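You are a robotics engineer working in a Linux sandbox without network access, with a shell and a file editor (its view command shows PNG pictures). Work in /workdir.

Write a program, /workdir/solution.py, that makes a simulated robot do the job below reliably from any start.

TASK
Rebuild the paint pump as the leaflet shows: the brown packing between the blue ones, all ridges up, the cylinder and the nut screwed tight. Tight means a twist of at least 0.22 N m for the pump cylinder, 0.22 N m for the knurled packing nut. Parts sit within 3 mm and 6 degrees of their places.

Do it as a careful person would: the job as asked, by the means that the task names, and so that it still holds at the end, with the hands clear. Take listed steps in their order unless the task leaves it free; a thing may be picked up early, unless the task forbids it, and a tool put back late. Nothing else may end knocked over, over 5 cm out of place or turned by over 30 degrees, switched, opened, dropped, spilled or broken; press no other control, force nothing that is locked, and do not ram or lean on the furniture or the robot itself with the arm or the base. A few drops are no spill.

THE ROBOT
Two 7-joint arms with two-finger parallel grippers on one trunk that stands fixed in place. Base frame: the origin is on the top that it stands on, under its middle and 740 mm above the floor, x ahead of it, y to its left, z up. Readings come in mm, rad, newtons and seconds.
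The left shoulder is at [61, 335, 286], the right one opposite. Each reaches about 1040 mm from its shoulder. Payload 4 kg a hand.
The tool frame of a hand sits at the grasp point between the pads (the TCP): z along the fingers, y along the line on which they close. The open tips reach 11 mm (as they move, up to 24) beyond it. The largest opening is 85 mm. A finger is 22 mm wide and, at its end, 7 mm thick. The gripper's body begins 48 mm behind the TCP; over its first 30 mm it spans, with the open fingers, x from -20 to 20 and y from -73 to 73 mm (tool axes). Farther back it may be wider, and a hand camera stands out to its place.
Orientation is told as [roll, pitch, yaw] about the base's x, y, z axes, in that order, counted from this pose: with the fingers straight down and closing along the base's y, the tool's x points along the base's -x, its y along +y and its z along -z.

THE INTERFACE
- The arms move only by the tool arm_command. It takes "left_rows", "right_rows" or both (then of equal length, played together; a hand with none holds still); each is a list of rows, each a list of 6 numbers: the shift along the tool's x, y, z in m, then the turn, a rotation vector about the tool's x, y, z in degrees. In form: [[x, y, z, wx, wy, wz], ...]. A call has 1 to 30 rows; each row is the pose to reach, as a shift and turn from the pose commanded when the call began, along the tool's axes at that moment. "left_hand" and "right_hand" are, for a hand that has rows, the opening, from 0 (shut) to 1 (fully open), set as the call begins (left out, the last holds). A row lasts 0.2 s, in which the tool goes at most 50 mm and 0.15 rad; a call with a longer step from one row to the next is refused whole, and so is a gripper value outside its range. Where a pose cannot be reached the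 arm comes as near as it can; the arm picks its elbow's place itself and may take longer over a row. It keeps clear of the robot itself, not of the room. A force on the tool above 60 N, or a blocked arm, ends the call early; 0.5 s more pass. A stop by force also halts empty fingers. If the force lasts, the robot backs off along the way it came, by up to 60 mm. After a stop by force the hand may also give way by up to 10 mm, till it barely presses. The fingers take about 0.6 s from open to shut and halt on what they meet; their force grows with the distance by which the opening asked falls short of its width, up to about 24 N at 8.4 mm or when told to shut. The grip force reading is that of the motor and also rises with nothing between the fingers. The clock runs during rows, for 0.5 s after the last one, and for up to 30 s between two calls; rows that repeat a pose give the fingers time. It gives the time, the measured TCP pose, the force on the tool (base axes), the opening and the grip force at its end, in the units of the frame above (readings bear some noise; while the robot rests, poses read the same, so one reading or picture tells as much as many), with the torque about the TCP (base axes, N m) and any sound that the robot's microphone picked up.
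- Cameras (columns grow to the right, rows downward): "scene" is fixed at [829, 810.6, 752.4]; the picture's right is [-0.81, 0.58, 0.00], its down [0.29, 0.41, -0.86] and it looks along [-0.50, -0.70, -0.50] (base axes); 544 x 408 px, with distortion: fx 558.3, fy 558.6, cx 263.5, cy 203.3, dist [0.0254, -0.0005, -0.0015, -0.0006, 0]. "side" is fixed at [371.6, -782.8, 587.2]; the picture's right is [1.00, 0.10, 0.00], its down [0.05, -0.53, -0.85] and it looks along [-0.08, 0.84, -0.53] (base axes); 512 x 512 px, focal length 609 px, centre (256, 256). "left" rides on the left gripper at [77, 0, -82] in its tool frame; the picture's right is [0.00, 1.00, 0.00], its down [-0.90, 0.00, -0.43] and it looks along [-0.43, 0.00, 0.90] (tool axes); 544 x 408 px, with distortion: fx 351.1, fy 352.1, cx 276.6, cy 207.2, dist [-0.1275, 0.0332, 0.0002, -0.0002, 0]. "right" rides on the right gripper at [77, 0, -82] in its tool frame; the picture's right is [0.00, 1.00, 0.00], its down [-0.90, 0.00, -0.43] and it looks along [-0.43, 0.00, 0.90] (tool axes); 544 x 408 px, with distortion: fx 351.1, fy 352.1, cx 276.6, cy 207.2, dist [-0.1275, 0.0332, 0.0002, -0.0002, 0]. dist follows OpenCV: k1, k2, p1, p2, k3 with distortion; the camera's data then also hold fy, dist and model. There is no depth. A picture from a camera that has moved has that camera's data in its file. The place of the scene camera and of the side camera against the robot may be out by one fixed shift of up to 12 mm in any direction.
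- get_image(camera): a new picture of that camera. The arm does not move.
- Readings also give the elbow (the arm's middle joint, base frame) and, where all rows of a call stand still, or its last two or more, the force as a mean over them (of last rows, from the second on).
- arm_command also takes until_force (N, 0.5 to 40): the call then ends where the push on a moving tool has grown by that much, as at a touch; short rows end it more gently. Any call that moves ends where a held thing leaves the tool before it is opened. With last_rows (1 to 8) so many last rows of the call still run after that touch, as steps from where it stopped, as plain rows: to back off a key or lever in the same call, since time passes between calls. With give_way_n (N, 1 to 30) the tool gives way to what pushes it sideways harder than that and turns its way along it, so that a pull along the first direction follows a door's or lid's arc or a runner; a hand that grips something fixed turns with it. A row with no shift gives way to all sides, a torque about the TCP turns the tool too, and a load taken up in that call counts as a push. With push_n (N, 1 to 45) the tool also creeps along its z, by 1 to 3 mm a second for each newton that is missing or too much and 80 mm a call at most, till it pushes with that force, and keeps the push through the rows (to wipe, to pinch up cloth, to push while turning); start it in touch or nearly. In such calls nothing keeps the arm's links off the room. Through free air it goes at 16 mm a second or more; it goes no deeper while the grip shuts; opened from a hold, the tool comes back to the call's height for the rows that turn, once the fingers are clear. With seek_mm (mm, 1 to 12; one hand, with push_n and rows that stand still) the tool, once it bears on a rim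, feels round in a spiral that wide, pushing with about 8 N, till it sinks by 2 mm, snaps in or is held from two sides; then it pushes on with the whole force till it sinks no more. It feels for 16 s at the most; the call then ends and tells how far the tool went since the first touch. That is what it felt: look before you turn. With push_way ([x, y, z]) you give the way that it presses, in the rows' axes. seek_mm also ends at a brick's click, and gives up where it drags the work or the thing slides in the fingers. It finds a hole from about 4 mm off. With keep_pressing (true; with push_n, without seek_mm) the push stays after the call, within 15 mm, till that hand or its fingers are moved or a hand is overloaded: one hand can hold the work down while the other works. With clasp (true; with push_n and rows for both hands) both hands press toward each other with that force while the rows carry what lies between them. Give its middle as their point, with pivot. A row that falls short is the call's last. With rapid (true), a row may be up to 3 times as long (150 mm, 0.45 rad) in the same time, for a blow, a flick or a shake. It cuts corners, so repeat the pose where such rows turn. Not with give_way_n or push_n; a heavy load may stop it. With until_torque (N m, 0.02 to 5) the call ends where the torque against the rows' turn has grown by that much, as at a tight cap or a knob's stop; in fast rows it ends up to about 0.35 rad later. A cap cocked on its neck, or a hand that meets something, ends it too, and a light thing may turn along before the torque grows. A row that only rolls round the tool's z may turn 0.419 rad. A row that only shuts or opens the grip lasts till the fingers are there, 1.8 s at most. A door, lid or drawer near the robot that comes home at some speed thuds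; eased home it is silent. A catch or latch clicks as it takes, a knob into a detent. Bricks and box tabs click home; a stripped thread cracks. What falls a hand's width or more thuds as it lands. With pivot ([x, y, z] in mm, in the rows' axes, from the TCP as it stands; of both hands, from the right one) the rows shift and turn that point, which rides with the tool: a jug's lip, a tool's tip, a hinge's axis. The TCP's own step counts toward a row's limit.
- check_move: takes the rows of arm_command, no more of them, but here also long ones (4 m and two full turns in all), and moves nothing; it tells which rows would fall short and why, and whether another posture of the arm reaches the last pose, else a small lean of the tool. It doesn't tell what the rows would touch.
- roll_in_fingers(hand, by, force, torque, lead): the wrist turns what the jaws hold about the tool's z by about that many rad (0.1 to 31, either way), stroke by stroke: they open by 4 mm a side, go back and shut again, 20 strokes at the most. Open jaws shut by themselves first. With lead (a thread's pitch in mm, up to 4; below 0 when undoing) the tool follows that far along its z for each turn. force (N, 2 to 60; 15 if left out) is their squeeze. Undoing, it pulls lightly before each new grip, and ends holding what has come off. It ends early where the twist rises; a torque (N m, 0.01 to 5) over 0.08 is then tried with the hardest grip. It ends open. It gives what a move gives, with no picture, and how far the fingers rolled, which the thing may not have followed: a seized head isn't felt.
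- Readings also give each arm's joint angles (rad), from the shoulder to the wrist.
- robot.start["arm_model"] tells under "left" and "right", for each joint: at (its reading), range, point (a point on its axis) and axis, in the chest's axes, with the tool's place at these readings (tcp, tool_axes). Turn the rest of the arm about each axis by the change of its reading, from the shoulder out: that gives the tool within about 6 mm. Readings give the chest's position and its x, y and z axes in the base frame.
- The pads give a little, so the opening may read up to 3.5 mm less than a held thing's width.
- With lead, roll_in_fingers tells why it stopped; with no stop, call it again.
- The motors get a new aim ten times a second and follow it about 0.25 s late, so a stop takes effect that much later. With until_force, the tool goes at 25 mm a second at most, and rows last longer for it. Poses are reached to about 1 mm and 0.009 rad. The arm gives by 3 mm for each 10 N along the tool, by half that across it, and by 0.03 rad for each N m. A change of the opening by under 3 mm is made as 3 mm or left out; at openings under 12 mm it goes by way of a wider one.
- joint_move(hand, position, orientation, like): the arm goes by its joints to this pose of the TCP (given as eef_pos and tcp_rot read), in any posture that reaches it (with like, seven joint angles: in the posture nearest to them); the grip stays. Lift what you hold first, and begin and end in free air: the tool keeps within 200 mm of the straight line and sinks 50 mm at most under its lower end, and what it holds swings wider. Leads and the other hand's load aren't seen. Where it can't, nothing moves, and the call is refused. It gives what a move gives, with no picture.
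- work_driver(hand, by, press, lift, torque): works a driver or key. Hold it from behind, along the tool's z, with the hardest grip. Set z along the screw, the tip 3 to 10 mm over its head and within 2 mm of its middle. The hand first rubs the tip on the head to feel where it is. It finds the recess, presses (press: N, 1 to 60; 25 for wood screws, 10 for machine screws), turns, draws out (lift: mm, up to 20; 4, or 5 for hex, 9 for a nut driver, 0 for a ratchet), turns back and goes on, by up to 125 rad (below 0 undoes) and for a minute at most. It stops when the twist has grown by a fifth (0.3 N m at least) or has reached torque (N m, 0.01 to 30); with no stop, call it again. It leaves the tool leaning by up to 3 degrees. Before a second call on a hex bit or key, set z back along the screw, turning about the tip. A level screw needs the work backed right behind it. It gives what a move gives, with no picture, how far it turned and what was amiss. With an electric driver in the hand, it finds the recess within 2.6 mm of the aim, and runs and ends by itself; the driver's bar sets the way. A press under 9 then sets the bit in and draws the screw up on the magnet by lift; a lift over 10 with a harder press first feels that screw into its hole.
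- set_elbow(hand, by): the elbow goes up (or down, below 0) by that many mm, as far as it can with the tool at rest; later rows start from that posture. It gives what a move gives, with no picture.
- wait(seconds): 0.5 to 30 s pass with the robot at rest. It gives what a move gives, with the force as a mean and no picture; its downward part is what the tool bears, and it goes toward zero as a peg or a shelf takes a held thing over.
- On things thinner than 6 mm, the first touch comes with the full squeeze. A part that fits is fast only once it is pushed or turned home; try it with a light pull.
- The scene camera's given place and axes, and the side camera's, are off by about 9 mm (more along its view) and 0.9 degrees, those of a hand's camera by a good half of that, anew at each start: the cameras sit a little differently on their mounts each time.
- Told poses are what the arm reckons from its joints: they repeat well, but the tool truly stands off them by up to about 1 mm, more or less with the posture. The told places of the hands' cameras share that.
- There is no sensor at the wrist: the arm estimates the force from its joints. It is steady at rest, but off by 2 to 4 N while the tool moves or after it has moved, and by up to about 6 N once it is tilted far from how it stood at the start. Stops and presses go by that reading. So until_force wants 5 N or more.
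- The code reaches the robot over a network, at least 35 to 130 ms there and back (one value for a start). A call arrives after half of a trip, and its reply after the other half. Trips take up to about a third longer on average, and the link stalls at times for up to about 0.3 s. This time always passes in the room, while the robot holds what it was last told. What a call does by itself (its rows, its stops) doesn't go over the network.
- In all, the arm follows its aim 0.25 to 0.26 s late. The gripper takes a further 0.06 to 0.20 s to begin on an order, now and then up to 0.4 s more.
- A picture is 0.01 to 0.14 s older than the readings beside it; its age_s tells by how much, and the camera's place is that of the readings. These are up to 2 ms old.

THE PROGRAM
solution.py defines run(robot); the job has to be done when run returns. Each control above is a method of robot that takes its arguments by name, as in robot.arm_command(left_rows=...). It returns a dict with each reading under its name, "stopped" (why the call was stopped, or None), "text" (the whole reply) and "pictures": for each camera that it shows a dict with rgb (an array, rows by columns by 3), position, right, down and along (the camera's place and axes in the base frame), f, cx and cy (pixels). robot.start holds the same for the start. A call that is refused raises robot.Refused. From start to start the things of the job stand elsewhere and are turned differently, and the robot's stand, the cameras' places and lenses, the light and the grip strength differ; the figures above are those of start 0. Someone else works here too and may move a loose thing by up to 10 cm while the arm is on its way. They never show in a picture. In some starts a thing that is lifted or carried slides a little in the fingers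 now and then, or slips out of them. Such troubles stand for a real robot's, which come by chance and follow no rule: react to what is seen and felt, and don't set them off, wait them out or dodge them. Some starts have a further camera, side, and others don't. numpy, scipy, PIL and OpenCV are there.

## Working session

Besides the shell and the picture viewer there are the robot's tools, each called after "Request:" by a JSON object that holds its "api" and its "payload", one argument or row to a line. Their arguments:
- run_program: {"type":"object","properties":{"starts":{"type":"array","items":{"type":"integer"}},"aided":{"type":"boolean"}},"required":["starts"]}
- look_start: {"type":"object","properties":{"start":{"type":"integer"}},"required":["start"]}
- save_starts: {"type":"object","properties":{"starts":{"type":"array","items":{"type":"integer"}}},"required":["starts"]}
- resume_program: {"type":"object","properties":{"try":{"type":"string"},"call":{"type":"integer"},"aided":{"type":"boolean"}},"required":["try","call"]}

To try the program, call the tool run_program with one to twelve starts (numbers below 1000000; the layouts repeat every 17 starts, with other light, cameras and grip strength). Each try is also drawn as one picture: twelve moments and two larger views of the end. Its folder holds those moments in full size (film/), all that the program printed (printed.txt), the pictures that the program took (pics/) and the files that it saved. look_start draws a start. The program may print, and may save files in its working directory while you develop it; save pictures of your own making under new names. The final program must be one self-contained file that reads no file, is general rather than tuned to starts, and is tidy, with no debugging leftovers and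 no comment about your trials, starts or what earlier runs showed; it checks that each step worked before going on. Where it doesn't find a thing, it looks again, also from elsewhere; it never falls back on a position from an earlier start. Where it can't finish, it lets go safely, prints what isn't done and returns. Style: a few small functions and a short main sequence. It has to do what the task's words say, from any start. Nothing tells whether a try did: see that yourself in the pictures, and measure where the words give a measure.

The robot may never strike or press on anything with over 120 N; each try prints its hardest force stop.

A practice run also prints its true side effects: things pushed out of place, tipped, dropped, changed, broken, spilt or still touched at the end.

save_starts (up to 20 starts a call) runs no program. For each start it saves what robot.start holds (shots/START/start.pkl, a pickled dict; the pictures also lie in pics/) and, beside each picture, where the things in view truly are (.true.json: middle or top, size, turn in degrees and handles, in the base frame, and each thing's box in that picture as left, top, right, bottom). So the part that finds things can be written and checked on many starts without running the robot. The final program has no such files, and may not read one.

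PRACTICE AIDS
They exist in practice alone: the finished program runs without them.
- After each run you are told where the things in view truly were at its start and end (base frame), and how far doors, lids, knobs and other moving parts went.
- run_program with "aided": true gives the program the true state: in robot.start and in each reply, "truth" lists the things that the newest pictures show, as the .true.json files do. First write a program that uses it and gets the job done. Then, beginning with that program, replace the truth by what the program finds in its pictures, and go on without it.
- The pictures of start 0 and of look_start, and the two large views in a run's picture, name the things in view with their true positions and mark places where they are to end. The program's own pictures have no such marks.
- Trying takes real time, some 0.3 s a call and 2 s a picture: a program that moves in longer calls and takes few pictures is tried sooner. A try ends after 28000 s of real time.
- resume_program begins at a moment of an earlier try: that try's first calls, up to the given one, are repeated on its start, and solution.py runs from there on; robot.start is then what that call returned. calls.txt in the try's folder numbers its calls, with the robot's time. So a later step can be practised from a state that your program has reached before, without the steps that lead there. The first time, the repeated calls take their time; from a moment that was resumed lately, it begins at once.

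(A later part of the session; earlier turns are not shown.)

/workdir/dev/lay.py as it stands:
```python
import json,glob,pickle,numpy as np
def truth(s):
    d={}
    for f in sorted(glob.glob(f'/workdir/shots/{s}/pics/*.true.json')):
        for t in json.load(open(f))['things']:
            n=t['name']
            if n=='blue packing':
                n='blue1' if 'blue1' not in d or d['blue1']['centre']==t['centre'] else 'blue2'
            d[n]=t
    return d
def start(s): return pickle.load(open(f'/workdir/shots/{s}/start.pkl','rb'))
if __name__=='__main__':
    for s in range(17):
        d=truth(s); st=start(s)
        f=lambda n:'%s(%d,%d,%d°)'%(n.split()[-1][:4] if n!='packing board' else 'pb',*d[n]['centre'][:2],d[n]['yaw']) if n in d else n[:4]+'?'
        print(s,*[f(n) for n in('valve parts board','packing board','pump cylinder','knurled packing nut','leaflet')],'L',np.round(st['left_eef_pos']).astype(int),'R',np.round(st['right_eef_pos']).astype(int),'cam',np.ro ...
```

```bash
cd /workdir && ps aux | grep python | head; cat mk.sh; wc -l dev/src/*.py; cat dev/src/a_head.py dev/src/b_vision.py
```

```text
agent     3425  0.0  0.0   4320  2624 ?        S    14:08   0:00 grep python
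#!/bin/bash
cd /workdir; cat dev/src/[a-h]_*.py - > solution.py; python3 -c "import ast;ast.parse(open('solution.py').read())"
   60 dev/src/a_head.py
  213 dev/src/b_vision.py
   94 dev/src/c_arm.py
  105 dev/src/d_plan.py
   32 dev/src/e_parts.py
  151 dev/src/f_cell.py
   52 dev/src/g_job.py
   73 dev/src/x_exp.py
  780 total
"""Rebuild the paint pump in the leaflet's order. Lengths are in mm, angles in rad."""
from collections import namedtuple
from functools import cached_property
from itertools import product

import cv2
import numpy as np
from scipy.optimize import least_squares
from scipy.spatial.transform import Rotation

AHEAD, LEFT, UP = np.eye(3)
DOWN = np.diag([-1.0, 1.0, -1.0])  # the tool's axes at roll = pitch = yaw = 0


class Trouble(Exception):
    """A step that could not be done."""


def turned(vector):
    return Rotation.from_rotvec(vector).as_matrix()


def spin(axis, angle):
    return turned(np.multiply.outer(angle, axis))


def wrap(angle):
    return (angle + np.pi) % (2 * np.pi) - np.pi


def length(v):
    return np.linalg.norm(v, axis=-1)


def unit(v):
    return v / length(v)[..., None]


def circle(n):
    """n angles all round."""
    return np.linspace(0, 2 * np.pi, int(n), endpoint=False)


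def toward(angle):
    """The level unit vector with this bearing."""
    return np.stack([np.cos(angle), np.sin(angle), 0 * angle], axis=-1)


def at(place, z):
    """The point at height z over a place."""
    return np.array([place[0], place[1], z], float)


def apart(a, b):
    """Distance in plan."""
    return float(np.hypot(a[0] - b[0], a[1] - b[1]))


def bearing(v):
    return float(np.arctan2(v[1], v[0]))

# ---------------------------------------------------------------- seeing round things

class Shape:
    """A solid of revolution: its half section as (radius, height) corners, the corners that
    show as edges, and the upright walls whose flanks show."""

    def __init__(self, section, edges, walls=()):
        self.section = np.array(section, float)
        self.edges, self.walls = self.section[list(edges)], walls
        self.radius, self.height = self.section.max(axis=0)
        solid = np.zeros((1500, 300), np.uint8)
        cv2.fillPoly(solid, [np.round((self.section + [0, 10]) * 10).astype(np.int32)], 1)
        self.solid = cv2.erode(solid, np.ones((3, 3), np.uint8))

    def outline(self, eye):
        """Points and tangents of the edges that can be seen from eye, in the shape's frame."""
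        points, tangents = [], []
        for r, z in self.edges:
            out = toward(circle(24 + 2.5 * r))
            points.append(r * out + z * UP)
            tangents.append(np.cross(UP, out))
        for r, low, high in self.walls:
            if np.hypot(*eye[:2]) > 1.5 * r:
                z = np.arange(low, high, 1.5)
                for a in bearing(eye) + np.arccos(r / np.hypot(*eye[:2])) * np.array([-1, 1]):
                    points.append(np.c_[r * np.cos(a) + 0 * z, r * np.sin(a) + 0 * z, z])
                    tangents.append(np.tile(UP, (len(z), 1)))
        points, tangents = np.vstack(points), np.vstack(tangents)
        steps = np.r_[np.arange(0.4, 5, 0.4), np.arange(5, 110, 1.5)]
        ray = points[:, None] + unit(eye - points)[:, None] * steps[:, None]
        row = np.clip(np.round((ray[..., 2] + 10) * 10), 0, 1499).astype(int)
        column = np.clip(np.round(np.hypot(ray[..., 0], ray[..., 1]) * 10), 0, 299).astype(int)
        seen = ~self.solid[row, column].any(axis=1)
        return points[seen], tangents[seen]


class Torus(Shape):
    def __init__(self, radius, height):
        self.radius, self.height, self.edges = radius, height, np.array([[radius - height / 2, height / 2]])

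    def outline(self, eye):
        out = toward(circle(80))
        middle = out * self.edges[0, 0] + self.edges[0, 1] * UP
        across = unit(np.cross(np.cross(UP, out), eye - middle)) * self.height / 2
        return middle + across, np.cross(UP, out)


class MirrorBall(Shape):
    """What shows of a polished ball is the mirrored rim of what it rests on."""

    def __init__(self, radius):
        self.radius, self.height, self.edges = radius, 2 * radius, np.array([[0, 1.5 * radius]])

    def outline(self, eye):
        points = self.radius * (UP + unit(unit(eye - self.radius * UP) + unit(toward(circle(48)) - 0.27 * UP)))
        return points, unit(np.roll(points, -1, axis=0) - np.roll(points, 1, axis=0))


class View:
    """A picture and the pose of its camera, corrected by the error of the camera's mount."""

    def __init__(self, picture, mount=np.zeros(6)):
        self.rgb = picture["rgb"]
        self.size = np.array(self.rgb.shape[1::-1])
        self.focal = np.array([picture["f"], picture.get("fy", picture["f"])])
        self.middle = np.array([picture["cx"], picture["cy"]])
        self.dist = np.array(picture.get("dist", np.zeros(5)), float)
        self.told = (np.array(picture["position"], float),
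                     np.array([picture[k] for k in ("right", "down", "along")], float).T)
        self.free = np.ones(self.rgb.shape[:2], np.uint8)
        self.remount(mount)

    def remount(self, mount):
        position, axes = self.told
        self.eye, self.axes = position + axes @ mount[:3], axes @ turned(mount[3:])

    def project(self, points):
        local = (np.asarray(points, float) - self.eye) @ self.axes
        depth = np.maximum(local[..., 2], 1.0)
        x, y = np.clip(local[..., 0] / depth, -2, 2), np.clip(local[..., 1] / depth, -2, 2)
        k1, k2, p1, p2, k3 = self.dist
        r = x * x + y * y
        gain = 1 + r * (k1 + r * (k2 + r * k3))
        bent = np.stack([x * gain + 2 * p1 * x * y + p2 * (r + 2 * x * x),
                         y * gain + p1 * (r + 2 * y * y) + 2 * p2 * x * y], axis=-1)
        return bent * self.focal + self.middle

    def on_level(self, pixel, z):
        """Where the ray through a pixel meets the height z."""
        flat = ((np.asarray(pixel, float) - self.middle) / self.focal).reshape(1, 1, 2)
        ray = self.axes @ np.append(cv2.undistortPoints(flat, np.eye(3), self.dist).ravel(), 1)
        return self.eye + ray * (z - self.eye[2]) / ray[2]

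    def shows(self, pixels):
        inside = ((pixels > 2) & (pixels < self.size - 3)).all(axis=-1)
        u, v = np.moveaxis(np.clip(np.round(pixels), 0, self.size - 1).astype(int), -1, 0)
        return inside & (self.free[v, u] > 0)

    def scale(self, point):
        """Pixels to the millimetre at a point."""
        return self.focal[0] / np.linalg.norm(point - self.eye)

    @cached_property
    def smooth(self):
        image = cv2.GaussianBlur(self.rgb.astype(np.float32), (0, 0), 0.8)
        return np.sqrt(image + 10) * (20 / np.sqrt(np.percentile(image, 70) / 130))

    @cached_property
    def edge_maps(self):
        """For twelve directions, how clearly an edge with that normal runs through each pixel."""
        gx = cv2.Sobel(self.smooth, -1, 1, 0, scale=0.125)
        gy = cv2.Sobel(self.smooth, -1, 0, 1, scale=0.125)
        xx, xy, yy = (gx * gx).sum(2), (gx * gy).sum(2), (gy * gy).sum(2)
        total = xx + yy + 1e-3
        maps = []
        for a in np.arange(12) * np.pi / 12:
            share = (xx * np.cos(a) ** 2 + xy * np.sin(2 * a) + yy * np.sin(a) ** 2) / total
            maps.append((share ** 4 * total / (total + 16) * self.free).astype(np.float32))
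        return maps

    def trace(self, shape, foot, axes=np.eye(3)):
        """A shape's outline as it would show: its points, their pixels and normals there."""
        points, tangents = shape.outline((self.eye - foot) @ axes)
        world = foot + points @ axes.T
        pixels = self.project(world)
        along = unit(self.project(world + 0.1 * tangents @ axes.T) - pixels + 1e-9)
        return points, pixels, np.c_[along[:, 1], -along[:, 0]]

    def match(self, shape, foot, reach, axes=np.eye(3)):
        """Slide a shape's outline over the picture by up to reach; gives the best score and shift."""
        _, pixels, normals = self.trace(shape, foot, axes)
        n = int(np.ceil(reach * self.scale(foot + shape.height * UP)))
        bins = np.round(np.arctan2(normals[:, 1], normals[:, 0]) * 12 / np.pi).astype(int) % 12
        votes, count = np.zeros((2, 2 * n + 1, 2 * n + 1), np.float32)
        for pixel, k in zip(np.round(pixels).astype(int), bins):
            (u0, v0), (u1, v1) = np.clip(pixel - n, 0, self.size), np.clip(pixel + n + 1, 0, self.size)
            window = np.s_[v0 - pixel[1] + n:v1 - pixel[1] + n, u0 - pixel[0] + n:u1 - pixel[0] + n]
            if u1 > u0 and v1 > v0:
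                votes[window] += self.edge_maps[k][v0:v1, u0:u1]
                count[window] += self.free[v0:v1, u0:u1]
        score = votes / np.maximum(count, 0.7 * len(pixels) + 1)
        v, u = np.unravel_index(score.argmax(), score.shape)
        return float(score[v, u]), np.array([u - n, v - n], float)

    def edges_near(self, shape, foot, axes, width):
        """The edges within width pixels of a shape's outline: its points, their pixels and normals."""
        points, pixels, normals = self.trace(shape, foot, axes)
        steps = np.arange(-width - 0.75, width + 0.76, 0.25)
        line = (pixels[:, None] + normals[:, None] * steps[:, None]).astype(np.float32)
        colour = cv2.remap(self.smooth, line[..., 0], line[..., 1], cv2.INTER_CUBIC)
        slope = np.linalg.norm(colour[:, 6:] - colour[:, :-6], axis=2)
        peak = slope.argmax(axis=1)
        good = (peak > 0) & (peak < slope.shape[1] - 1) & (slope.max(axis=1) > 5) & self.shows(pixels)
        found = pixels + normals * steps[peak + 3, None]
        return points[good], found[good], normals[good]

    def misfit(self, edges, foot, axes=np.eye(3)):
        points, pixels, normals = edges
        return ((self.project(foot + points @ axes.T) - pixels) * normals).sum(axis=1)


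Fix = namedtuple("Fix", "foot axes score")


def refine(views, shape, foot, rise=0.0, lean=0.0, axes=np.eye(3)):
    """Fit a shape to the edges round it. rise and lean tell how unsure its height and tilt are."""
    def pose(x):
        return foot + x[:3], turned([x[3], x[4], 0]) @ axes

    def residuals(x):
        return np.concatenate([v.misfit(e, *pose(x)) for v, e in zip(views, edges)] + [x / doubt])

    doubt = np.array([20, 20, rise + 1e-3, lean + 1e-5, lean + 1e-5])
    x = np.zeros(5)
    for width in (2.5, 1.5, 1.5):
        edges = [v.edges_near(shape, *pose(x), width) for v in views]
        x = least_squares(residuals, x, loss="soft_l1", f_scale=0.3, x_scale=doubt, max_nfev=12).x
    return Fix(*pose(x), np.mean([v.match(shape, pose(x)[0], 0, pose(x)[1])[0] for v in views]))


def locate(view, shape, foot, reach, rise=0.0, lean=0.0, axes=np.eye(3)):
    """Find a shape within reach of a guess for its foot."""
    best = None
    for dz in np.linspace(-rise, rise, 2 * int(rise / 4) + 1) if rise >= 4 else [0.0]:
        guess = foot + dz * UP
        for span in (reach, min(reach, 3)):
            score, shift = view.match(shape, guess, span, axes)
            edge = guess + axes[:, 2] * shape.edges[:, 1].mean()
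            guess = guess + view.on_level(view.project(edge) + shift, edge[2]) - edge
        if best is None or score > best[0]:
            best = score, guess
    return refine([view], shape, best[1], rise, lean, axes)


def solve_mount(views, shape, foot, mount):
    """Fit the camera's mount and the place of a fixed shape to several views of it."""
    def residuals(x):
        for view in views:
            view.remount(x[:6])
        misfits = [v.misfit(e, at(x[6:], foot[2])) for v, e in zip(views, edges)]
        return np.concatenate(misfits + [x[:6] / doubt[:6]])

    doubt = np.array([6, 6, 10, 0.01, 0.01, 0.01, 10, 10])
    x = np.r_[mount, foot[:2]]
    for width in (2.5, 1.5):
        edges = [v.edges_near(shape, getattr(v, "seen", at(x[6:], foot[2])), np.eye(3), width) for v in views]
        x = least_squares(residuals, x, loss="soft_l1", f_scale=0.3, x_scale=doubt, max_nfev=20).x
        residuals(x)
        for v in views:
            v.__dict__.pop("seen", None)
    return x[:6], at(x[6:], foot[2]), float(np.median(np.abs(residuals(x))))
```

```bash
cd /workdir && cat dev/src/c_arm.py dev/src/d_plan.py
```

```text
# ---------------------------------------------------------------- the arms' geometry

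UPPER_ARM, FOREARM, HAND = 420.8, 314.4, 309.5
JOINT_LIMITS = np.array([3.054, 2.199, 3.054, 2.53, 3.054, 2.042, 3.054])
JOINT_EASE = np.array([2.5, 1.7, 2.4, 2.4, 2.2, 1.7, 1.5])  # beyond these the elbow is apt to swing
SHOULDER = {"left": np.array([60.0, 330, 286]), "right": np.array([60.0, -330, 286])}
SENSE = {"left": np.array([-1.0, 1, 1, 1, 1, 1, 1]), "right": np.array([1.0, 1, -1, 1, -1, 1, -1])}
SWIVELS = np.linspace(-0.9, 0.9, 13)
CAMERA = np.array([77.0, 0, -82])
CAMERA_TILT = 0.4456
CAMERA_AXES = spin(LEFT, -CAMERA_TILT) @ spin(UP, np.pi / 2)  # right, down and along, in the tool's frame


def tip_reach(width):
    """How far the fingertips stand beyond the TCP at an opening."""
    return np.sqrt(57.15 ** 2 - (width / 2 - 5.3) ** 2) - 33.05


def hand_axes(side, lean=0.0):
    """Fingers down, the camera toward the bearing side, the hand's top leaning that way by lean."""
    return spin(UP, side - np.pi) @ spin(LEFT, -lean) @ DOWN


def hand_boxes(width):
    """The fingers, the gripper and its camera: lowest and highest corners in the tool's frame."""
    y = width / 2
    return np.array([[[-11, -y - 9, -15], [11, y + 9, 24]], [[-20, -y - 34, -80], [20, y + 34, -15]],
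                     [[-30, -45, -95], [30, 45, -78]], [[-38, -38, -145], [38, 38, -90]],
                     [[30, -18, -125], [98, 18, -76]], [[-56, -22, -122], [-30, 22, -80]],
                     [[0, -46, -170], [78, 46, -138]]])


def skeleton(hand, joints):
    """Elbow, wrist, TCP and tool axes of postures."""
    a = (joints * SENSE[hand]).T
    upper = spin(UP, a[0]) @ spin(LEFT, a[1])
    fore = upper @ spin(UP, a[2]) @ spin(LEFT, a[3])
    axes = fore @ spin(UP, a[4]) @ spin(LEFT, a[5]) @ spin(UP, a[6] + np.pi)
    elbow = SHOULDER[hand] + UPPER_ARM * upper[..., 2]
    wrist = elbow + FOREARM * fore[..., 2]
    return elbow, wrist, wrist + HAND * axes[..., 2], axes


def postures(hand, tcp, axes):
    """The joint angles for a pose, by the elbow's swivel and by the eight ways to bend the arm."""
    reach = tcp - HAND * axes[:, 2] - SHOULDER[hand]
    span, line = length(reach), unit(reach)
    over = unit(UP - line[2] * line)
    along = (UPPER_ARM ** 2 - FOREARM ** 2 + span ** 2) / (2 * span)
    upper = along * line + np.sqrt(UPPER_ARM ** 2 - along ** 2) * (
        np.outer(np.cos(SWIVELS), over) + np.outer(np.sin(SWIVELS), np.cross(line, over)))
    frame, angles = np.tile(np.eye(3), (len(SWIVELS), 1, 1)), []
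    for link in (upper, reach - upper, axes[:, 2], -axes[:, 0]):
        x, y, z = (link[..., None] * frame).sum(axis=1).T
        angles += [np.arctan2(y, x), np.arctan2(np.hypot(x, y), z)]
        frame = frame @ spin(UP, angles[-2]) @ spin(LEFT, angles[-1])
    flips = np.array(list(product((0, 1), repeat=3))) @ np.eye(7)[1::2]
    shifts = np.pi * (np.roll(flips, 1, axis=1) + np.roll(flips, -1, axis=1))
    return wrap(np.array(angles[:7]).T[:, None] * (1 - 2 * flips) + shifts) * SENSE[hand]


def beads(a, b, radius):
    """Spheres (x, y, z, radius) that fill a rod from a to b."""
    n = int(length(np.subtract(b, a)) / (0.8 * radius)) + 2
    return np.c_[np.linspace(a, b, n), np.full(n, radius)]


def arm_beads(hand, joints):
    elbow, wrist, tcp, axes = skeleton(hand, joints)
    return np.vstack([beads(SHOULDER[hand], elbow, 56), beads(elbow, wrist, 54), beads(wrist, tcp - 170 * axes[:, 2], 50),
                      beads(tcp - 170 * axes[:, 2], tcp - 40 * axes[:, 2], 75), beads(tcp, tcp + axes @ CAMERA, 45)])


TRUNK = np.vstack([beads([-6, 0, 100], [-110, 0, 1000], 23), beads([-85, 0, 80], [-85, 0, 90], 40),
                   *(beads([66, y, 98], [-60, y, 84], 10) for y in (-17, 0, 17)),
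                   *(beads(at(p, 22), at(0.6 * p, 62), 23) for p in 31 * toward(circle(9))),
                   *(beads(at(p, 0), p, 52) for p in SHOULDER.values())])


def rod_gap(a, b, radius, spheres):
    """The least distances from rods to a set of spheres."""
    offset, along = spheres[:, :3] - a[:, None], (b - a)[:, None]
    share = np.clip((offset * along).sum(axis=2) / (1e-6 + (along * along).sum(axis=2)), 0, 1)
    return (length(offset - share[..., None] * along) - spheres[:, 3]).min(axis=1) - radius


def hand_gap(tcp, axes, width, spheres):
    """The least distances from the hand, in several poses, to a set of spheres."""
    near = spheres[(length(spheres[:, :3] - tcp[:, None]) - spheres[:, 3]).min(axis=0) < 230]
    local, boxes = ((near[:, :3] - tcp[:, None]) @ axes)[:, :, None], hand_boxes(width)
    outside = np.maximum(np.maximum(boxes[:, 0] - local, local - boxes[:, 1]), 0)
    return (length(outside) - near[:, 3:]).min(axis=(1, 2), initial=60)


# ---------------------------------------------------------------- keeping clear

Load = namedtuple("Load", "low high radius")  # a held thing, as a rod in the tool's frame
Stance = namedtuple("Stance", "cost tcp axes joints")
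NO_LOAD = Load(np.zeros(3), np.zeros(3), 0.0)
NO_STANCE = Stance(np.inf, None, None, None)
SIDES = circle(24)


class Space:
    """Where an arm may go: clear of a set of spheres, and of the wall and its shelf behind the vise."""

    def __init__(self, hand, spheres, vise, back, width, load=NO_LOAD):
        self.hand, self.spheres, self.vise, self.back = hand, spheres, vise, back
        self.width, self.load = width, load

    def wall_gap(self, points, radius):
        room = 490 - (points - self.vise) @ self.back
        return np.minimum(room, 0.53 * room + 0.85 * (634 - points[:, 2])) - radius

    def arm_gaps(self, elbow, wrist):
        shoulder = SHOULDER[self.hand]
        return np.c_[rod_gap(shoulder + 0.4 * (elbow - shoulder), elbow, 58, self.spheres),
                     rod_gap(elbow, wrist, 56, self.spheres), self.wall_gap(elbow, 60)]

    def hand_gaps(self, tcp, axes):
        wrist, flange = tcp - HAND * axes[..., 2], tcp - 170 * axes[..., 2]
        low, high, radius = self.load
        wall = [self.wall_gap(wrist, 55), self.wall_gap(tcp - 50 * axes[..., 2], 75), self.wall_gap(tcp + axes @ CAMERA, 30)]
        return np.c_[rod_gap(wrist, flange, 50, self.spheres), hand_gap(tcp, axes, self.width, self.spheres),
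                     rod_gap(tcp + axes @ low, tcp + axes @ high, radius, self.spheres), np.min(wall, axis=0)]

    def stance(self, poses, now):
        """The easiest posture for the first of some poses, from which the others can be reached."""
        def crowding(gaps):
            return np.where(gaps < 3, np.inf, (np.maximum(30 - gaps, 0) / 10) ** 2).sum(axis=-1)

        tcp, axes = (np.array(column) for column in zip(*poses))
        spans = length(tcp - HAND * axes[..., 2] - SHOULDER[self.hand])
        if spans.min() < 258 or spans.max() > 722:
            return NO_STANCE
        cost = crowding(self.hand_gaps(tcp, axes).min(axis=0)) + (max(spans.max() - 690, 0) / 20) ** 2
        if cost == np.inf:
            return NO_STANCE
        joints = np.array([postures(self.hand, *pose) for pose in (poses[0], poses[-1])])
        gaps = self.arm_gaps(*skeleton(self.hand, joints[:, :, 0].reshape(-1, 7))[:2])
        cost = cost + crowding(gaps.reshape(2, len(SWIVELS), -1).min(axis=0)) + SWIVELS ** 2
        change = np.abs(joints[0][:, :, None] - joints[1][:, None]).sum(axis=3)
        bent = np.maximum(np.abs(joints[0]), np.abs(np.take_along_axis(joints[1], change.argmin(axis=2)[..., None], 1)))
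        strain = np.where(bent > JOINT_LIMITS - 0.05, np.inf, 3 * np.maximum(bent - JOINT_EASE, 0) ** 2)
        cost = cost[:, None] + strain.sum(axis=2) + 0.25 * np.abs(joints[0] - now).sum(axis=2)
        cost[(joints[0] * now < 0)[..., [3, 5]].any(axis=2) | (np.abs(joints[0] - now)[..., [0, 2, 4]] > 3).any(axis=2)] = np.inf
        if self.wall_gap(SHOULDER[self.hand][None] + UPPER_ARM * UP, 60) < 20:  # no headroom to swing the elbow over
            cost[joints[0][..., 1] * now[1] < 0] = np.inf
        best = np.unravel_index(cost.argmin(), cost.shape)
        return Stance(cost[best], *poses[0], joints[0][best])

    def gaps(self, joints):
        """How far each piece of the arm stays from things on its way, and the hand from the boards."""
        elbow, wrist, tcp, axes = skeleton(self.hand, joints)
        height = np.minimum(tcp[:, 2] - 70, (tcp + axes @ self.load.low)[:, 2] - self.load.radius - 35)
        return np.c_[self.hand_gaps(tcp, axes), self.arm_gaps(elbow, wrist), height]

    def free(self, start, end):
        """Whether the way by the joints from one posture to another is clear; its ends may be close to things."""
        share = np.linspace(0, 1, int(np.abs(end - start).max() / 0.05) + 3)[:, None]
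        way = start + share * (end - start)
        _, _, tcp, axes = skeleton(self.hand, way)
        stray = length(np.cross(tcp - tcp[0], unit(tcp[-1] - tcp[0] + 1e-6)))
        if stray.max() > 170 or tcp[:, 2].min() < tcp[[0, -1], 2].min() - 35 or axes[:, 2, 2].max() > -np.cos(0.65):
            return False
        gaps = self.gaps(way)
        return (gaps > (1 - share) * np.minimum(gaps[0], 25) + share * np.minimum(gaps[-1], 25) - 7).all()

    def routes(self, start, goal):
        """Clear ways from one posture to another, as lists of postures; the shortest come first."""
        if self.free(start, goal):
            yield [goal]
        chance, n = np.random.default_rng(0), 2500
        share = np.clip(chance.uniform(-0.3, 1.3, (n, 1)), 0, 1)
        stops = start + share * (goal - start) + chance.normal(0, 1, (n, 7)) * chance.uniform(0.05, 0.5, (n, 1))
        stops[:, 6] += chance.normal(0, 0.5, n)
        stops = stops[(np.abs(stops) < JOINT_LIMITS - 0.1).all(axis=1) & (np.abs(stops[:, [3, 5]]) > 0.45).all(axis=1)]
        stops = stops[skeleton(self.hand, stops)[3][:, 2, 2] < -np.cos(0.45)]
        gaps = self.gaps(np.vstack([start, goal, stops]))
        nodes = np.vstack([start, goal, stops[(gaps[2:] > np.minimum(gaps[:2].min(axis=0) + 15, 25)).all(axis=1)]])
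        change = np.abs(nodes[:, None] - nodes)
        costs = (0.5 + change.max(axis=2) + 0.3 * change.sum(axis=2)) * (1 - np.eye(len(nodes)))
        ways, spent, offers = {0: []}, np.zeros(len(nodes)), np.full_like(costs, np.inf)
        offers[0, 2:] = costs[0, 2:] + 2 * costs[2:, 1]
        for _ in range(3000):
            a, b = np.unravel_index(offers.argmin(), offers.shape)
            if offers[a, b] == np.inf:
                return
            offers[a, b] = np.inf
            if not self.free(nodes[a], nodes[b]):
                continue
            if b == 1:
                yield ways[a] + [goal]
            else:
                ways[b], spent[b] = ways[a] + [nodes[b]], spent[a] + costs[a, b]
                offers[b] = spent[b] + costs[b] + 2 * costs[:, 1]
                offers[:, list(ways)] = np.inf
```

```bash
cd /workdir && cat dev/src/e_parts.py dev/src/f_cell.py dev/src/g_job.py; cat dev/tplan.py; cat /tmp/a.txt | tail -80
```

```text
# ---------------------------------------------------------------- the parts

def ring(inner, height, edges=(1, 2, 3)):
    return Shape([(inner, 0), (13.87, 0), (13.87, height), (inner, height)], edges)


HOUSING = Shape([(6.25, 10), (25.7, 10), (25.7, 37.3), (18, 38), (17.9, 54.2), (14.7, 53.3), (14.6, 38.5), (6.25, 38.5)],
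                [2, 4, 5, 7])
CAGE = Shape([(9.15, 0), (13.85, 0), (13.85, 23), (9.15, 23), (0, 22.9), (0, 20), (9.15, 20)], [1, 2, 3], [(13.85, 1, 22)])
BARREL = Shape([(20, 0), (24.6, 0), (24.6, 15), (19.5, 20.5), (19.6, 84), (17.9, 86), (17.9, 104), (15.3, 104),
                (14.5, 103), (14.5, 80), (11, 78), (11, 20), (20, 20)], [2, 3, 4, 6])
PISTON = Shape([(0, 0), (10, 0), (10, 16), (6.8, 16), (6.8, 119.7), (5, 122), (0, 122)], [4, 5])
CAP = Shape([(20, 0), (25, 0), (25, 18), (15, 19), (15, 26), (8.2, 26), (8.2, 16), (20, 16)], [1, 2, 4, 5])

# width: between the fingers; grip: the fingertips' height over the part's foot;
# rim, let_go, home: the foot's height where it meets the pump, where it is let go, and where it belongs.
Part = namedtuple("Part", "name shape width grip rim let_go home")
SEAT = Part("valve seat", ring(5.3, 5.7, (1, 2)), 27.5, 2.5, 54, 51.5, 38)
BALL = Part("valve ball", MirrorBall(8), 16, 4.5, 54, 51, 41)
GUIDE = Part("ball guide", CAGE, 27.5, 14, 57, 44, 44)
SEAL = Part("black seal", Torus(23.6, 4), 47, 0, 67, 39, 38)
CYLINDER = Part("pump cylinder", BARREL, 39, 68, 67, 47, 42)
ROD = Part("piston rod", PISTON, 13.6, 95, 146, 72, 72)
GREEN = Part("green gland", ring(7.4, 4), 27.5, -2, 194, 152, 124.5)
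BLUE = Part("lower blue packing", ring(7.4, 3.6), 27.5, -2, 194, 152, 129)
BROWN = Part("brown packing", ring(7.4, 3.6), 27.5, -2, 194, 152, 133.5)
TOP_BLUE = Part("upper blue packing", ring(7.4, 3.6), 27.5, -2, 194, 152, 138)
BRASS = Part("brass gland", ring(7.4, 7), 27.5, -1, 194, 152, 142.5)
NUT = Part("packing nut", CAP, 50, 7, 194, 140, 137)
PARTS = [SEAT, BALL, GUIDE, SEAL, CYLINDER, ROD, GREEN, BLUE, BROWN, TOP_BLUE, BRASS, NUT]


# ---------------------------------------------------------------- the robot at its bench

class Arm:
    def __init__(self, cell, hand):
        self.cell, self.hand = cell, hand
        self.aim = self.tcp, self.axes  # the pose last commanded
        self.mount = np.zeros(6)  # the error of the camera's mount
        self.pump = None  # the pump's axis as this arm's own camera and joints tell it
        self.load = NO_LOAD

    def reading(self, name):
        return np.array(self.cell.state[f"{self.hand}_{name}"], float)

    tcp = property(lambda self: self.reading("eef_pos"))
    joints = property(lambda self: self.reading("joint angles"))
    width = property(lambda self: float(self.reading("gripper_width")))
    axes = property(lambda self: Rotation.from_euler("xyz", self.reading("tcp_rot")).as_matrix() @ DOWN)
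    other = property(lambda self: self.cell.arms["left" if self.hand == "right" else "right"])

    def space(self, width=None, load=None, without=(), alone=False):
        spheres = [self.cell.obstacles(without)] + ([] if alone else [arm_beads(self.other.hand, self.other.joints)])
        return Space(self.hand, np.vstack(spheres), self.cell.vise, self.cell.back, width or self.width, load or self.load)

    def stance(self, space, way, leans=(0.0,), sides=SIDES):
        """The easiest stance for the poses that way gives for the hand's axes."""
        stances = (space.stance(way(hand_axes(side, lean)), self.joints) for lean in leans for side in sides)
        return min(stances, key=lambda stance: stance.cost)

    def travel(self, stance):
        """Go to a stance by the joints, round all that is in the way."""
        if stance.cost == np.inf:
            raise Trouble(f"the {self.hand} arm has no room there")
        for _ in range(3):
            start = self.joints
            for route in self.space().routes(start, stance.joints):
                if all(self.swing(q, *skeleton(self.hand, q)[2:]) for q in route[:-1]) and \
                        self.swing(stance.joints, stance.tcp, stance.axes):
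                    return
                if np.abs(self.joints - start).max() > 0.05:
                    break
        raise Trouble(f"the {self.hand} arm finds no clear way")

    def swing(self, joints, tcp, axes):
        try:
            self.cell.call("joint_move", hand=self.hand, position=tcp.tolist(), like=joints.tolist(),
                           orientation=Rotation.from_matrix(axes @ DOWN).as_euler("xyz").tolist())
        except self.cell.robot.Refused:
            return False
        there = length(self.tcp - tcp) < 4
        self.aim = (tcp, axes) if there else (self.tcp, self.axes)
        return there

    def through(self, poses, opening=None, **options):
        """Play poses, one to a row; tells whether the call ran to its end."""
        tcp, axes = self.aim
        options[f"{self.hand}_rows"] = [
            [*(p - tcp) @ axes / 1000, *Rotation.from_matrix(axes.T @ a).as_rotvec(degrees=True)] for p, a in poses]
        if opening is not None:
            options[f"{self.hand}_hand"] = float(np.clip(opening / 85, 0, 1))
        stopped = self.cell.call("arm_command", **options)["stopped"]
        there = not stopped and length(self.tcp - poses[-1][0]) < 2.5
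        self.aim = poses[-1] if there else (self.tcp, self.axes)
        return not stopped

    def move(self, tcp, axes=None, step=30.0, hold=1, **options):
        """Go in a straight line, step mm a row, and rest for hold rows."""
        here, now = self.aim
        turn = np.zeros(3) if axes is None else Rotation.from_matrix(axes @ now.T).as_rotvec()
        n = min(int(max(length(tcp - here) / step, length(turn) / 0.13)) + 1, 30 - hold)
        shares = np.minimum(np.arange(1, n + hold + 1) / n, 1)
        return self.through([(here + s * (tcp - here), turned(s * turn) @ now) for s in shares], **options)

    def settle(self, tcp, within=0.6, **options):
        """Move, and correct what is left in plan."""
        if not self.move(tcp, **options):
            return False
        for _ in range(4):
            if apart(self.tcp, tcp) < within:
                break
            self.move(self.aim[0] + 0.7 * (tcp - self.tcp))
        return True

    def grip(self, opening, rows=3):
        self.through([self.aim] * rows, opening)

    def look(self):
        """A picture from the hand, with the fingers masked out."""
        view = View(self.cell.robot.get_image(camera=self.hand)["pictures"][self.hand])
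        view.tcp, view.tool_axes = self.tcp, view.told[1] @ CAMERA_AXES.T
        view.told = view.tcp + view.tool_axes @ CAMERA, view.told[1]
        view.remount(self.mount)
        half, tip = self.width / 2, tip_reach(self.width)
        for side, (x, inner, outer, low, high) in product((-1, 1), (
                (11, half, half + 7, tip - 38, tip), (7, half + 5, half + 18, tip - 38, tip - 8), (20, half + 1, 75, -60, tip - 38))):
            corners = np.array(list(product((-x, x), (side * inner, side * outer), (low, high))))
            pixels = view.project(view.tcp + corners @ view.tool_axes.T)
            cv2.fillConvexPoly(view.free, cv2.convexHull(np.round(pixels).astype(np.int32)), 0)
        view.free = cv2.erode(view.free, np.ones((5, 5), np.uint8))
        return view

    def view_stance(self, point, distance, leans=(0.0, -0.22, -CAMERA_TILT), sides=SIDES, off=(0, 0)):
        """A stance with the camera at a distance from a point, which shows off its middle by off."""
        sight = CAMERA + distance * unit(CAMERA_AXES @ [*off, 1])
        return self.stance(self.space(), lambda axes: [(point - axes @ sight, axes)], leans, sides)

    def park(self):
        """Stand out of the way of the work that is left."""
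        def nearness(tcp):
            return (max(330 - min(apart(tcp, p) for p in [self.cell.vise, *self.cell.loose.values()]), 0) / 30) ** 2

        if nearness(self.tcp) > 0.5:
            space, stances = self.space(), []
            for radius, side in product((280, 380, 480), SIDES):
                tcp = at(SHOULDER[self.hand] + radius * toward(side), 320)
                stance = self.stance(space, lambda axes: [(tcp, axes)], sides=side + np.array([-1.3, 0, 1.3]))
                stances.append(stance._replace(cost=stance.cost + nearness(tcp)))
                if stance.cost < np.inf and not space.free(self.joints, stance.joints):
                    stances[-1] = stance._replace(cost=stances[-1].cost + 15)
            self.travel(min(stances, key=lambda stance: stance.cost))


class Cell:
    """The robot, and what it knows of the bench."""

    def __init__(self, robot):
        self.robot, self.state = robot, robot.start
        self.arms = {hand: Arm(self, hand) for hand in SHOULDER}
        self.vise, self.back = np.zeros(3), np.zeros(3)  # the housing's place, and the way to the wall
        self.leaflet = np.zeros((0, 4))
        self.loose = {}  # the feet of the parts that are still to fit
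        self.top = HOUSING.height  # of the pump so far

    def call(self, control, **arguments):
        self.state = getattr(self.robot, control)(**arguments)
        return self.state

    def obstacles(self, without=()):
        spheres = [TRUNK, self.leaflet]
        if HOUSING not in without:
            along = np.cross(UP, self.back)
            spheres += [beads(self.vise + 20 * UP, at(self.vise, min(self.top, 146) - 14), 26),
                        beads(at(self.vise, 40), at(self.vise, self.top - 6), 9)]
            spheres += [beads(at(self.vise + d * self.back - w * along, z), at(self.vise + d * self.back + w * along, z), r)
                        for d, w, z, r in ((-52, 62, 2, 11), (52, 62, 2, 11), (-32, 38, 18, 17), (32, 38, 18, 17))]
        for part, foot in self.loose.items():
            if part not in without:
                radius, height = part.shape.radius, part.shape.height
                spheres.append(beads(foot + (height - 0.8 * radius) * UP, foot, radius))
        return np.vstack(spheres)


# ---------------------------------------------------------------- picking and placing

LEANS = (0.0, -0.12, 0.12, -0.24, 0.24, 0.36, -0.36)


def opening_for(part):
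    return part.width + 13


def held_foot(part, axes, foot):
    """Where a part's foot is to lie in the tool's frame; the fingertips keep clear of what it stands on."""
    floor = 9 - foot[2] if foot[2] > 14 else 0
    tips = max(part.grip, floor + 1.3 + 11 * abs(axes[2, 0]))
    return tip_reach(part.width) * UP - tips * axes[2]


def load_of(part, axes, held):
    radius, height = part.shape.radius, part.shape.height
    return Load(held + min(0.6 * radius, height / 2) * axes[2], held + max(height - 0.6 * radius, height / 2) * axes[2], radius)


def pick_way(part, foot, axes):
    """Poses from well over a part down to the grasp."""
    grasp = foot - axes @ held_foot(part, axes, foot)
    close = grasp + max(25, part.shape.height - part.grip + 20) * UP
    return [(close - share * 85 * axes[:, 2], axes) for share in (1, 0.66, 0.33, 0)] + [(grasp, axes)]


def place_way(part, pump, held, axes):
    """Poses from over the pump down to where a part is let go."""
    return [(at(pump, z) - axes @ held, axes) for z in (part.rim + 35, part.let_go)]


def plan(cell, part, last):
    """Choose the arm and the hand's lean for a part: gives the arm and its stance over the part."""
    foot, best = cell.loose[part], (np.inf, None, None)
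    for lean, arm in product(LEANS, cell.arms.values()):
        cost = 16 * abs(lean) + (arm is not last)
        if cost < best[0]:
            held = held_foot(part, hand_axes(0, lean), foot)
            load = load_of(part, hand_axes(0, lean), held)
            pick = arm.stance(arm.space(opening_for(part), load, [part], alone=True),
                              lambda axes: pick_way(part, foot, axes), [lean])
            if cost + pick.cost < best[0]:
                place = arm.stance(arm.space(opening_for(part), load, [part, HOUSING], alone=True),
                                   lambda axes: place_way(part, cell.vise, held, axes), [lean])
                best = min(best, (cost + pick.cost + place.cost, arm, pick), key=lambda option: option[0])
    if best[1] is None:
        raise Trouble(f"no hand can take the {part.name} where it lies")
    return best
import sys,time; sys.path.insert(0,'/workdir'); sys.path.insert(0,'/workdir/dev')
from solution import *
from lay import *
np.set_printoptions(precision=2,suppress=True,linewidth=200)
B=[3,4,5,7,9,11]
HY={0:-69.5,1:0,2:-75,6:25,8:-65,10:-65,12:-10,13:35,14:-5,15:-65,16:-75}
VB={3:(120,-150,-35),4:(113,-141,-40),5:(170,-85,-75),7:(90,-155,-45),9:(170,-115,-45),11:(110,-125,-72)}
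NAMES=dict(zip(PARTS,['valve seat','valve ball','ball guide','black seal','pump cylinder','piston rod','green gland','blue1','brown packing','blue2','brass gland','knurled packing nut']))
Z=dict(zip(PARTS,[19,18,9,19,0,9,19,19,19,19,19,0]))
class Fake:
    Refused=KeyError
    def __init__(s,st): s.start=dict(st); s.s=s.start; s.n=0; s.log=[]; s.path=0
    def joint_move(s,hand,position,like,orientation):
        s.path+=np.abs(np.array(like)-s.s[hand+'_joint angles']).max()
        s.s={**s.s,hand+'_eef_pos':position,hand+'_joint angles':like,hand+'_tcp_rot':orientation}; s.n+=1; s.log.append(like); return s.s
def leaflet(c,yaw,back):
    al=toward(yaw); b=np.cross(UP,al); b*=np.sign(b@back)
    return np.vstack([beads(at(c+b*(-96+z*.58+12)-al*205,z),at(c+b*(-96+z*.58+12)+al*205,z),16) for z in np.arange(0,266,26.)])
def world(s):
    d=truth(s); r=Fake(start(s)); c=Cell(r)
    c.vise=np.array([292,-315,0.]) if s in B else np.array([116,HY[s],0.]); c.back=toward(np.pi/4) if s in B else -AHEAD
    lf=d.get('leaflet',{'centre':[-181,c.vise[1],0],'yaw':90}); c.leaflet=leaflet(np.array(lf['centre'],float),np.radians(lf['yaw']),c.back)
    for p in PARTS:
        if NAMES[p] in d: c.loose[p]=at(d[NAMES[p]]['centre'],Z[p])
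    return r,c
if __name__=='__main__':
  for s in map(int,sys.argv[1:]):
    r,c=world(s); last=None; print('start',s,[p.name for p in PARTS if p not in c.loose]); t=time.time()
    for arm in (c.arms['right'],c.arms['left']):
        arm.other.park() if arm.hand=='left' else 0; n=r.n
        st=arm.stance(arm.space(),lambda ax:[(at(c.vise,200),ax)],(0,-.2,.2)); r.log=[]; arm.travel(st); print('  first',arm.hand,round(st.cost,1),len(r.log),np.round(r.log[-1],1),round(time.time()-t))
    for p in PARTS:
        if p not in c.loose: continue
        try:
            cost,arm,st=plan(c,p,last); n=r.n; out=''
            if arm is not last:
                arm.other.park(); out+=f' park {arm.other.tcp.round()} n{r.n-n}'; n=r.n
            last=arm; r.s[arm.hand+'_gripper_width']=opening_for(p)
            arm.travel(st); n1=r.n-n; n=r.n; foot=c.loose.pop(p); held=held_foot(p,st.axes,foot); arm.load=load_of(p,st.axes,held); lean=np.arcsin(-st.axes[2,0])
            r.s[arm.hand+'_gripper_width']=p.width
            s2=arm.stance(arm.space(opening_for(p),without=[HOUSING]),lambda ax:place_way(p,c.vise,held,ax),[lean]); arm.travel(s2); arm.load=NO_LOAD
            c.top=max(c.top,p.home+p.shape.height)
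            s3=arm.space().stance([(s2.tcp+40*UP,s2.axes)],arm.joints)
            if s3.cost<np.inf: arm.swing(s3.joints,s3.tcp,s3.axes); r.n-=1
            if cost>4.5 or out or n1>2 or r.n-n>2 or abs(lean)>.01: print(f'  {p.name[-10:]:10s} {arm.hand[0]} lean {lean:.2f} cost {cost:.1f} pick {st.cost:.1f} n{n1}',st.joints.round(1),f'place {s2.cost:.1f} n{r.n-n}',s2.joints.round(1),out)
        except Trouble as e: print('  !!',p.name,e); c.loose.pop(p,0)
    print('  time',round(time.time()-t),'path',round(r.path))
```

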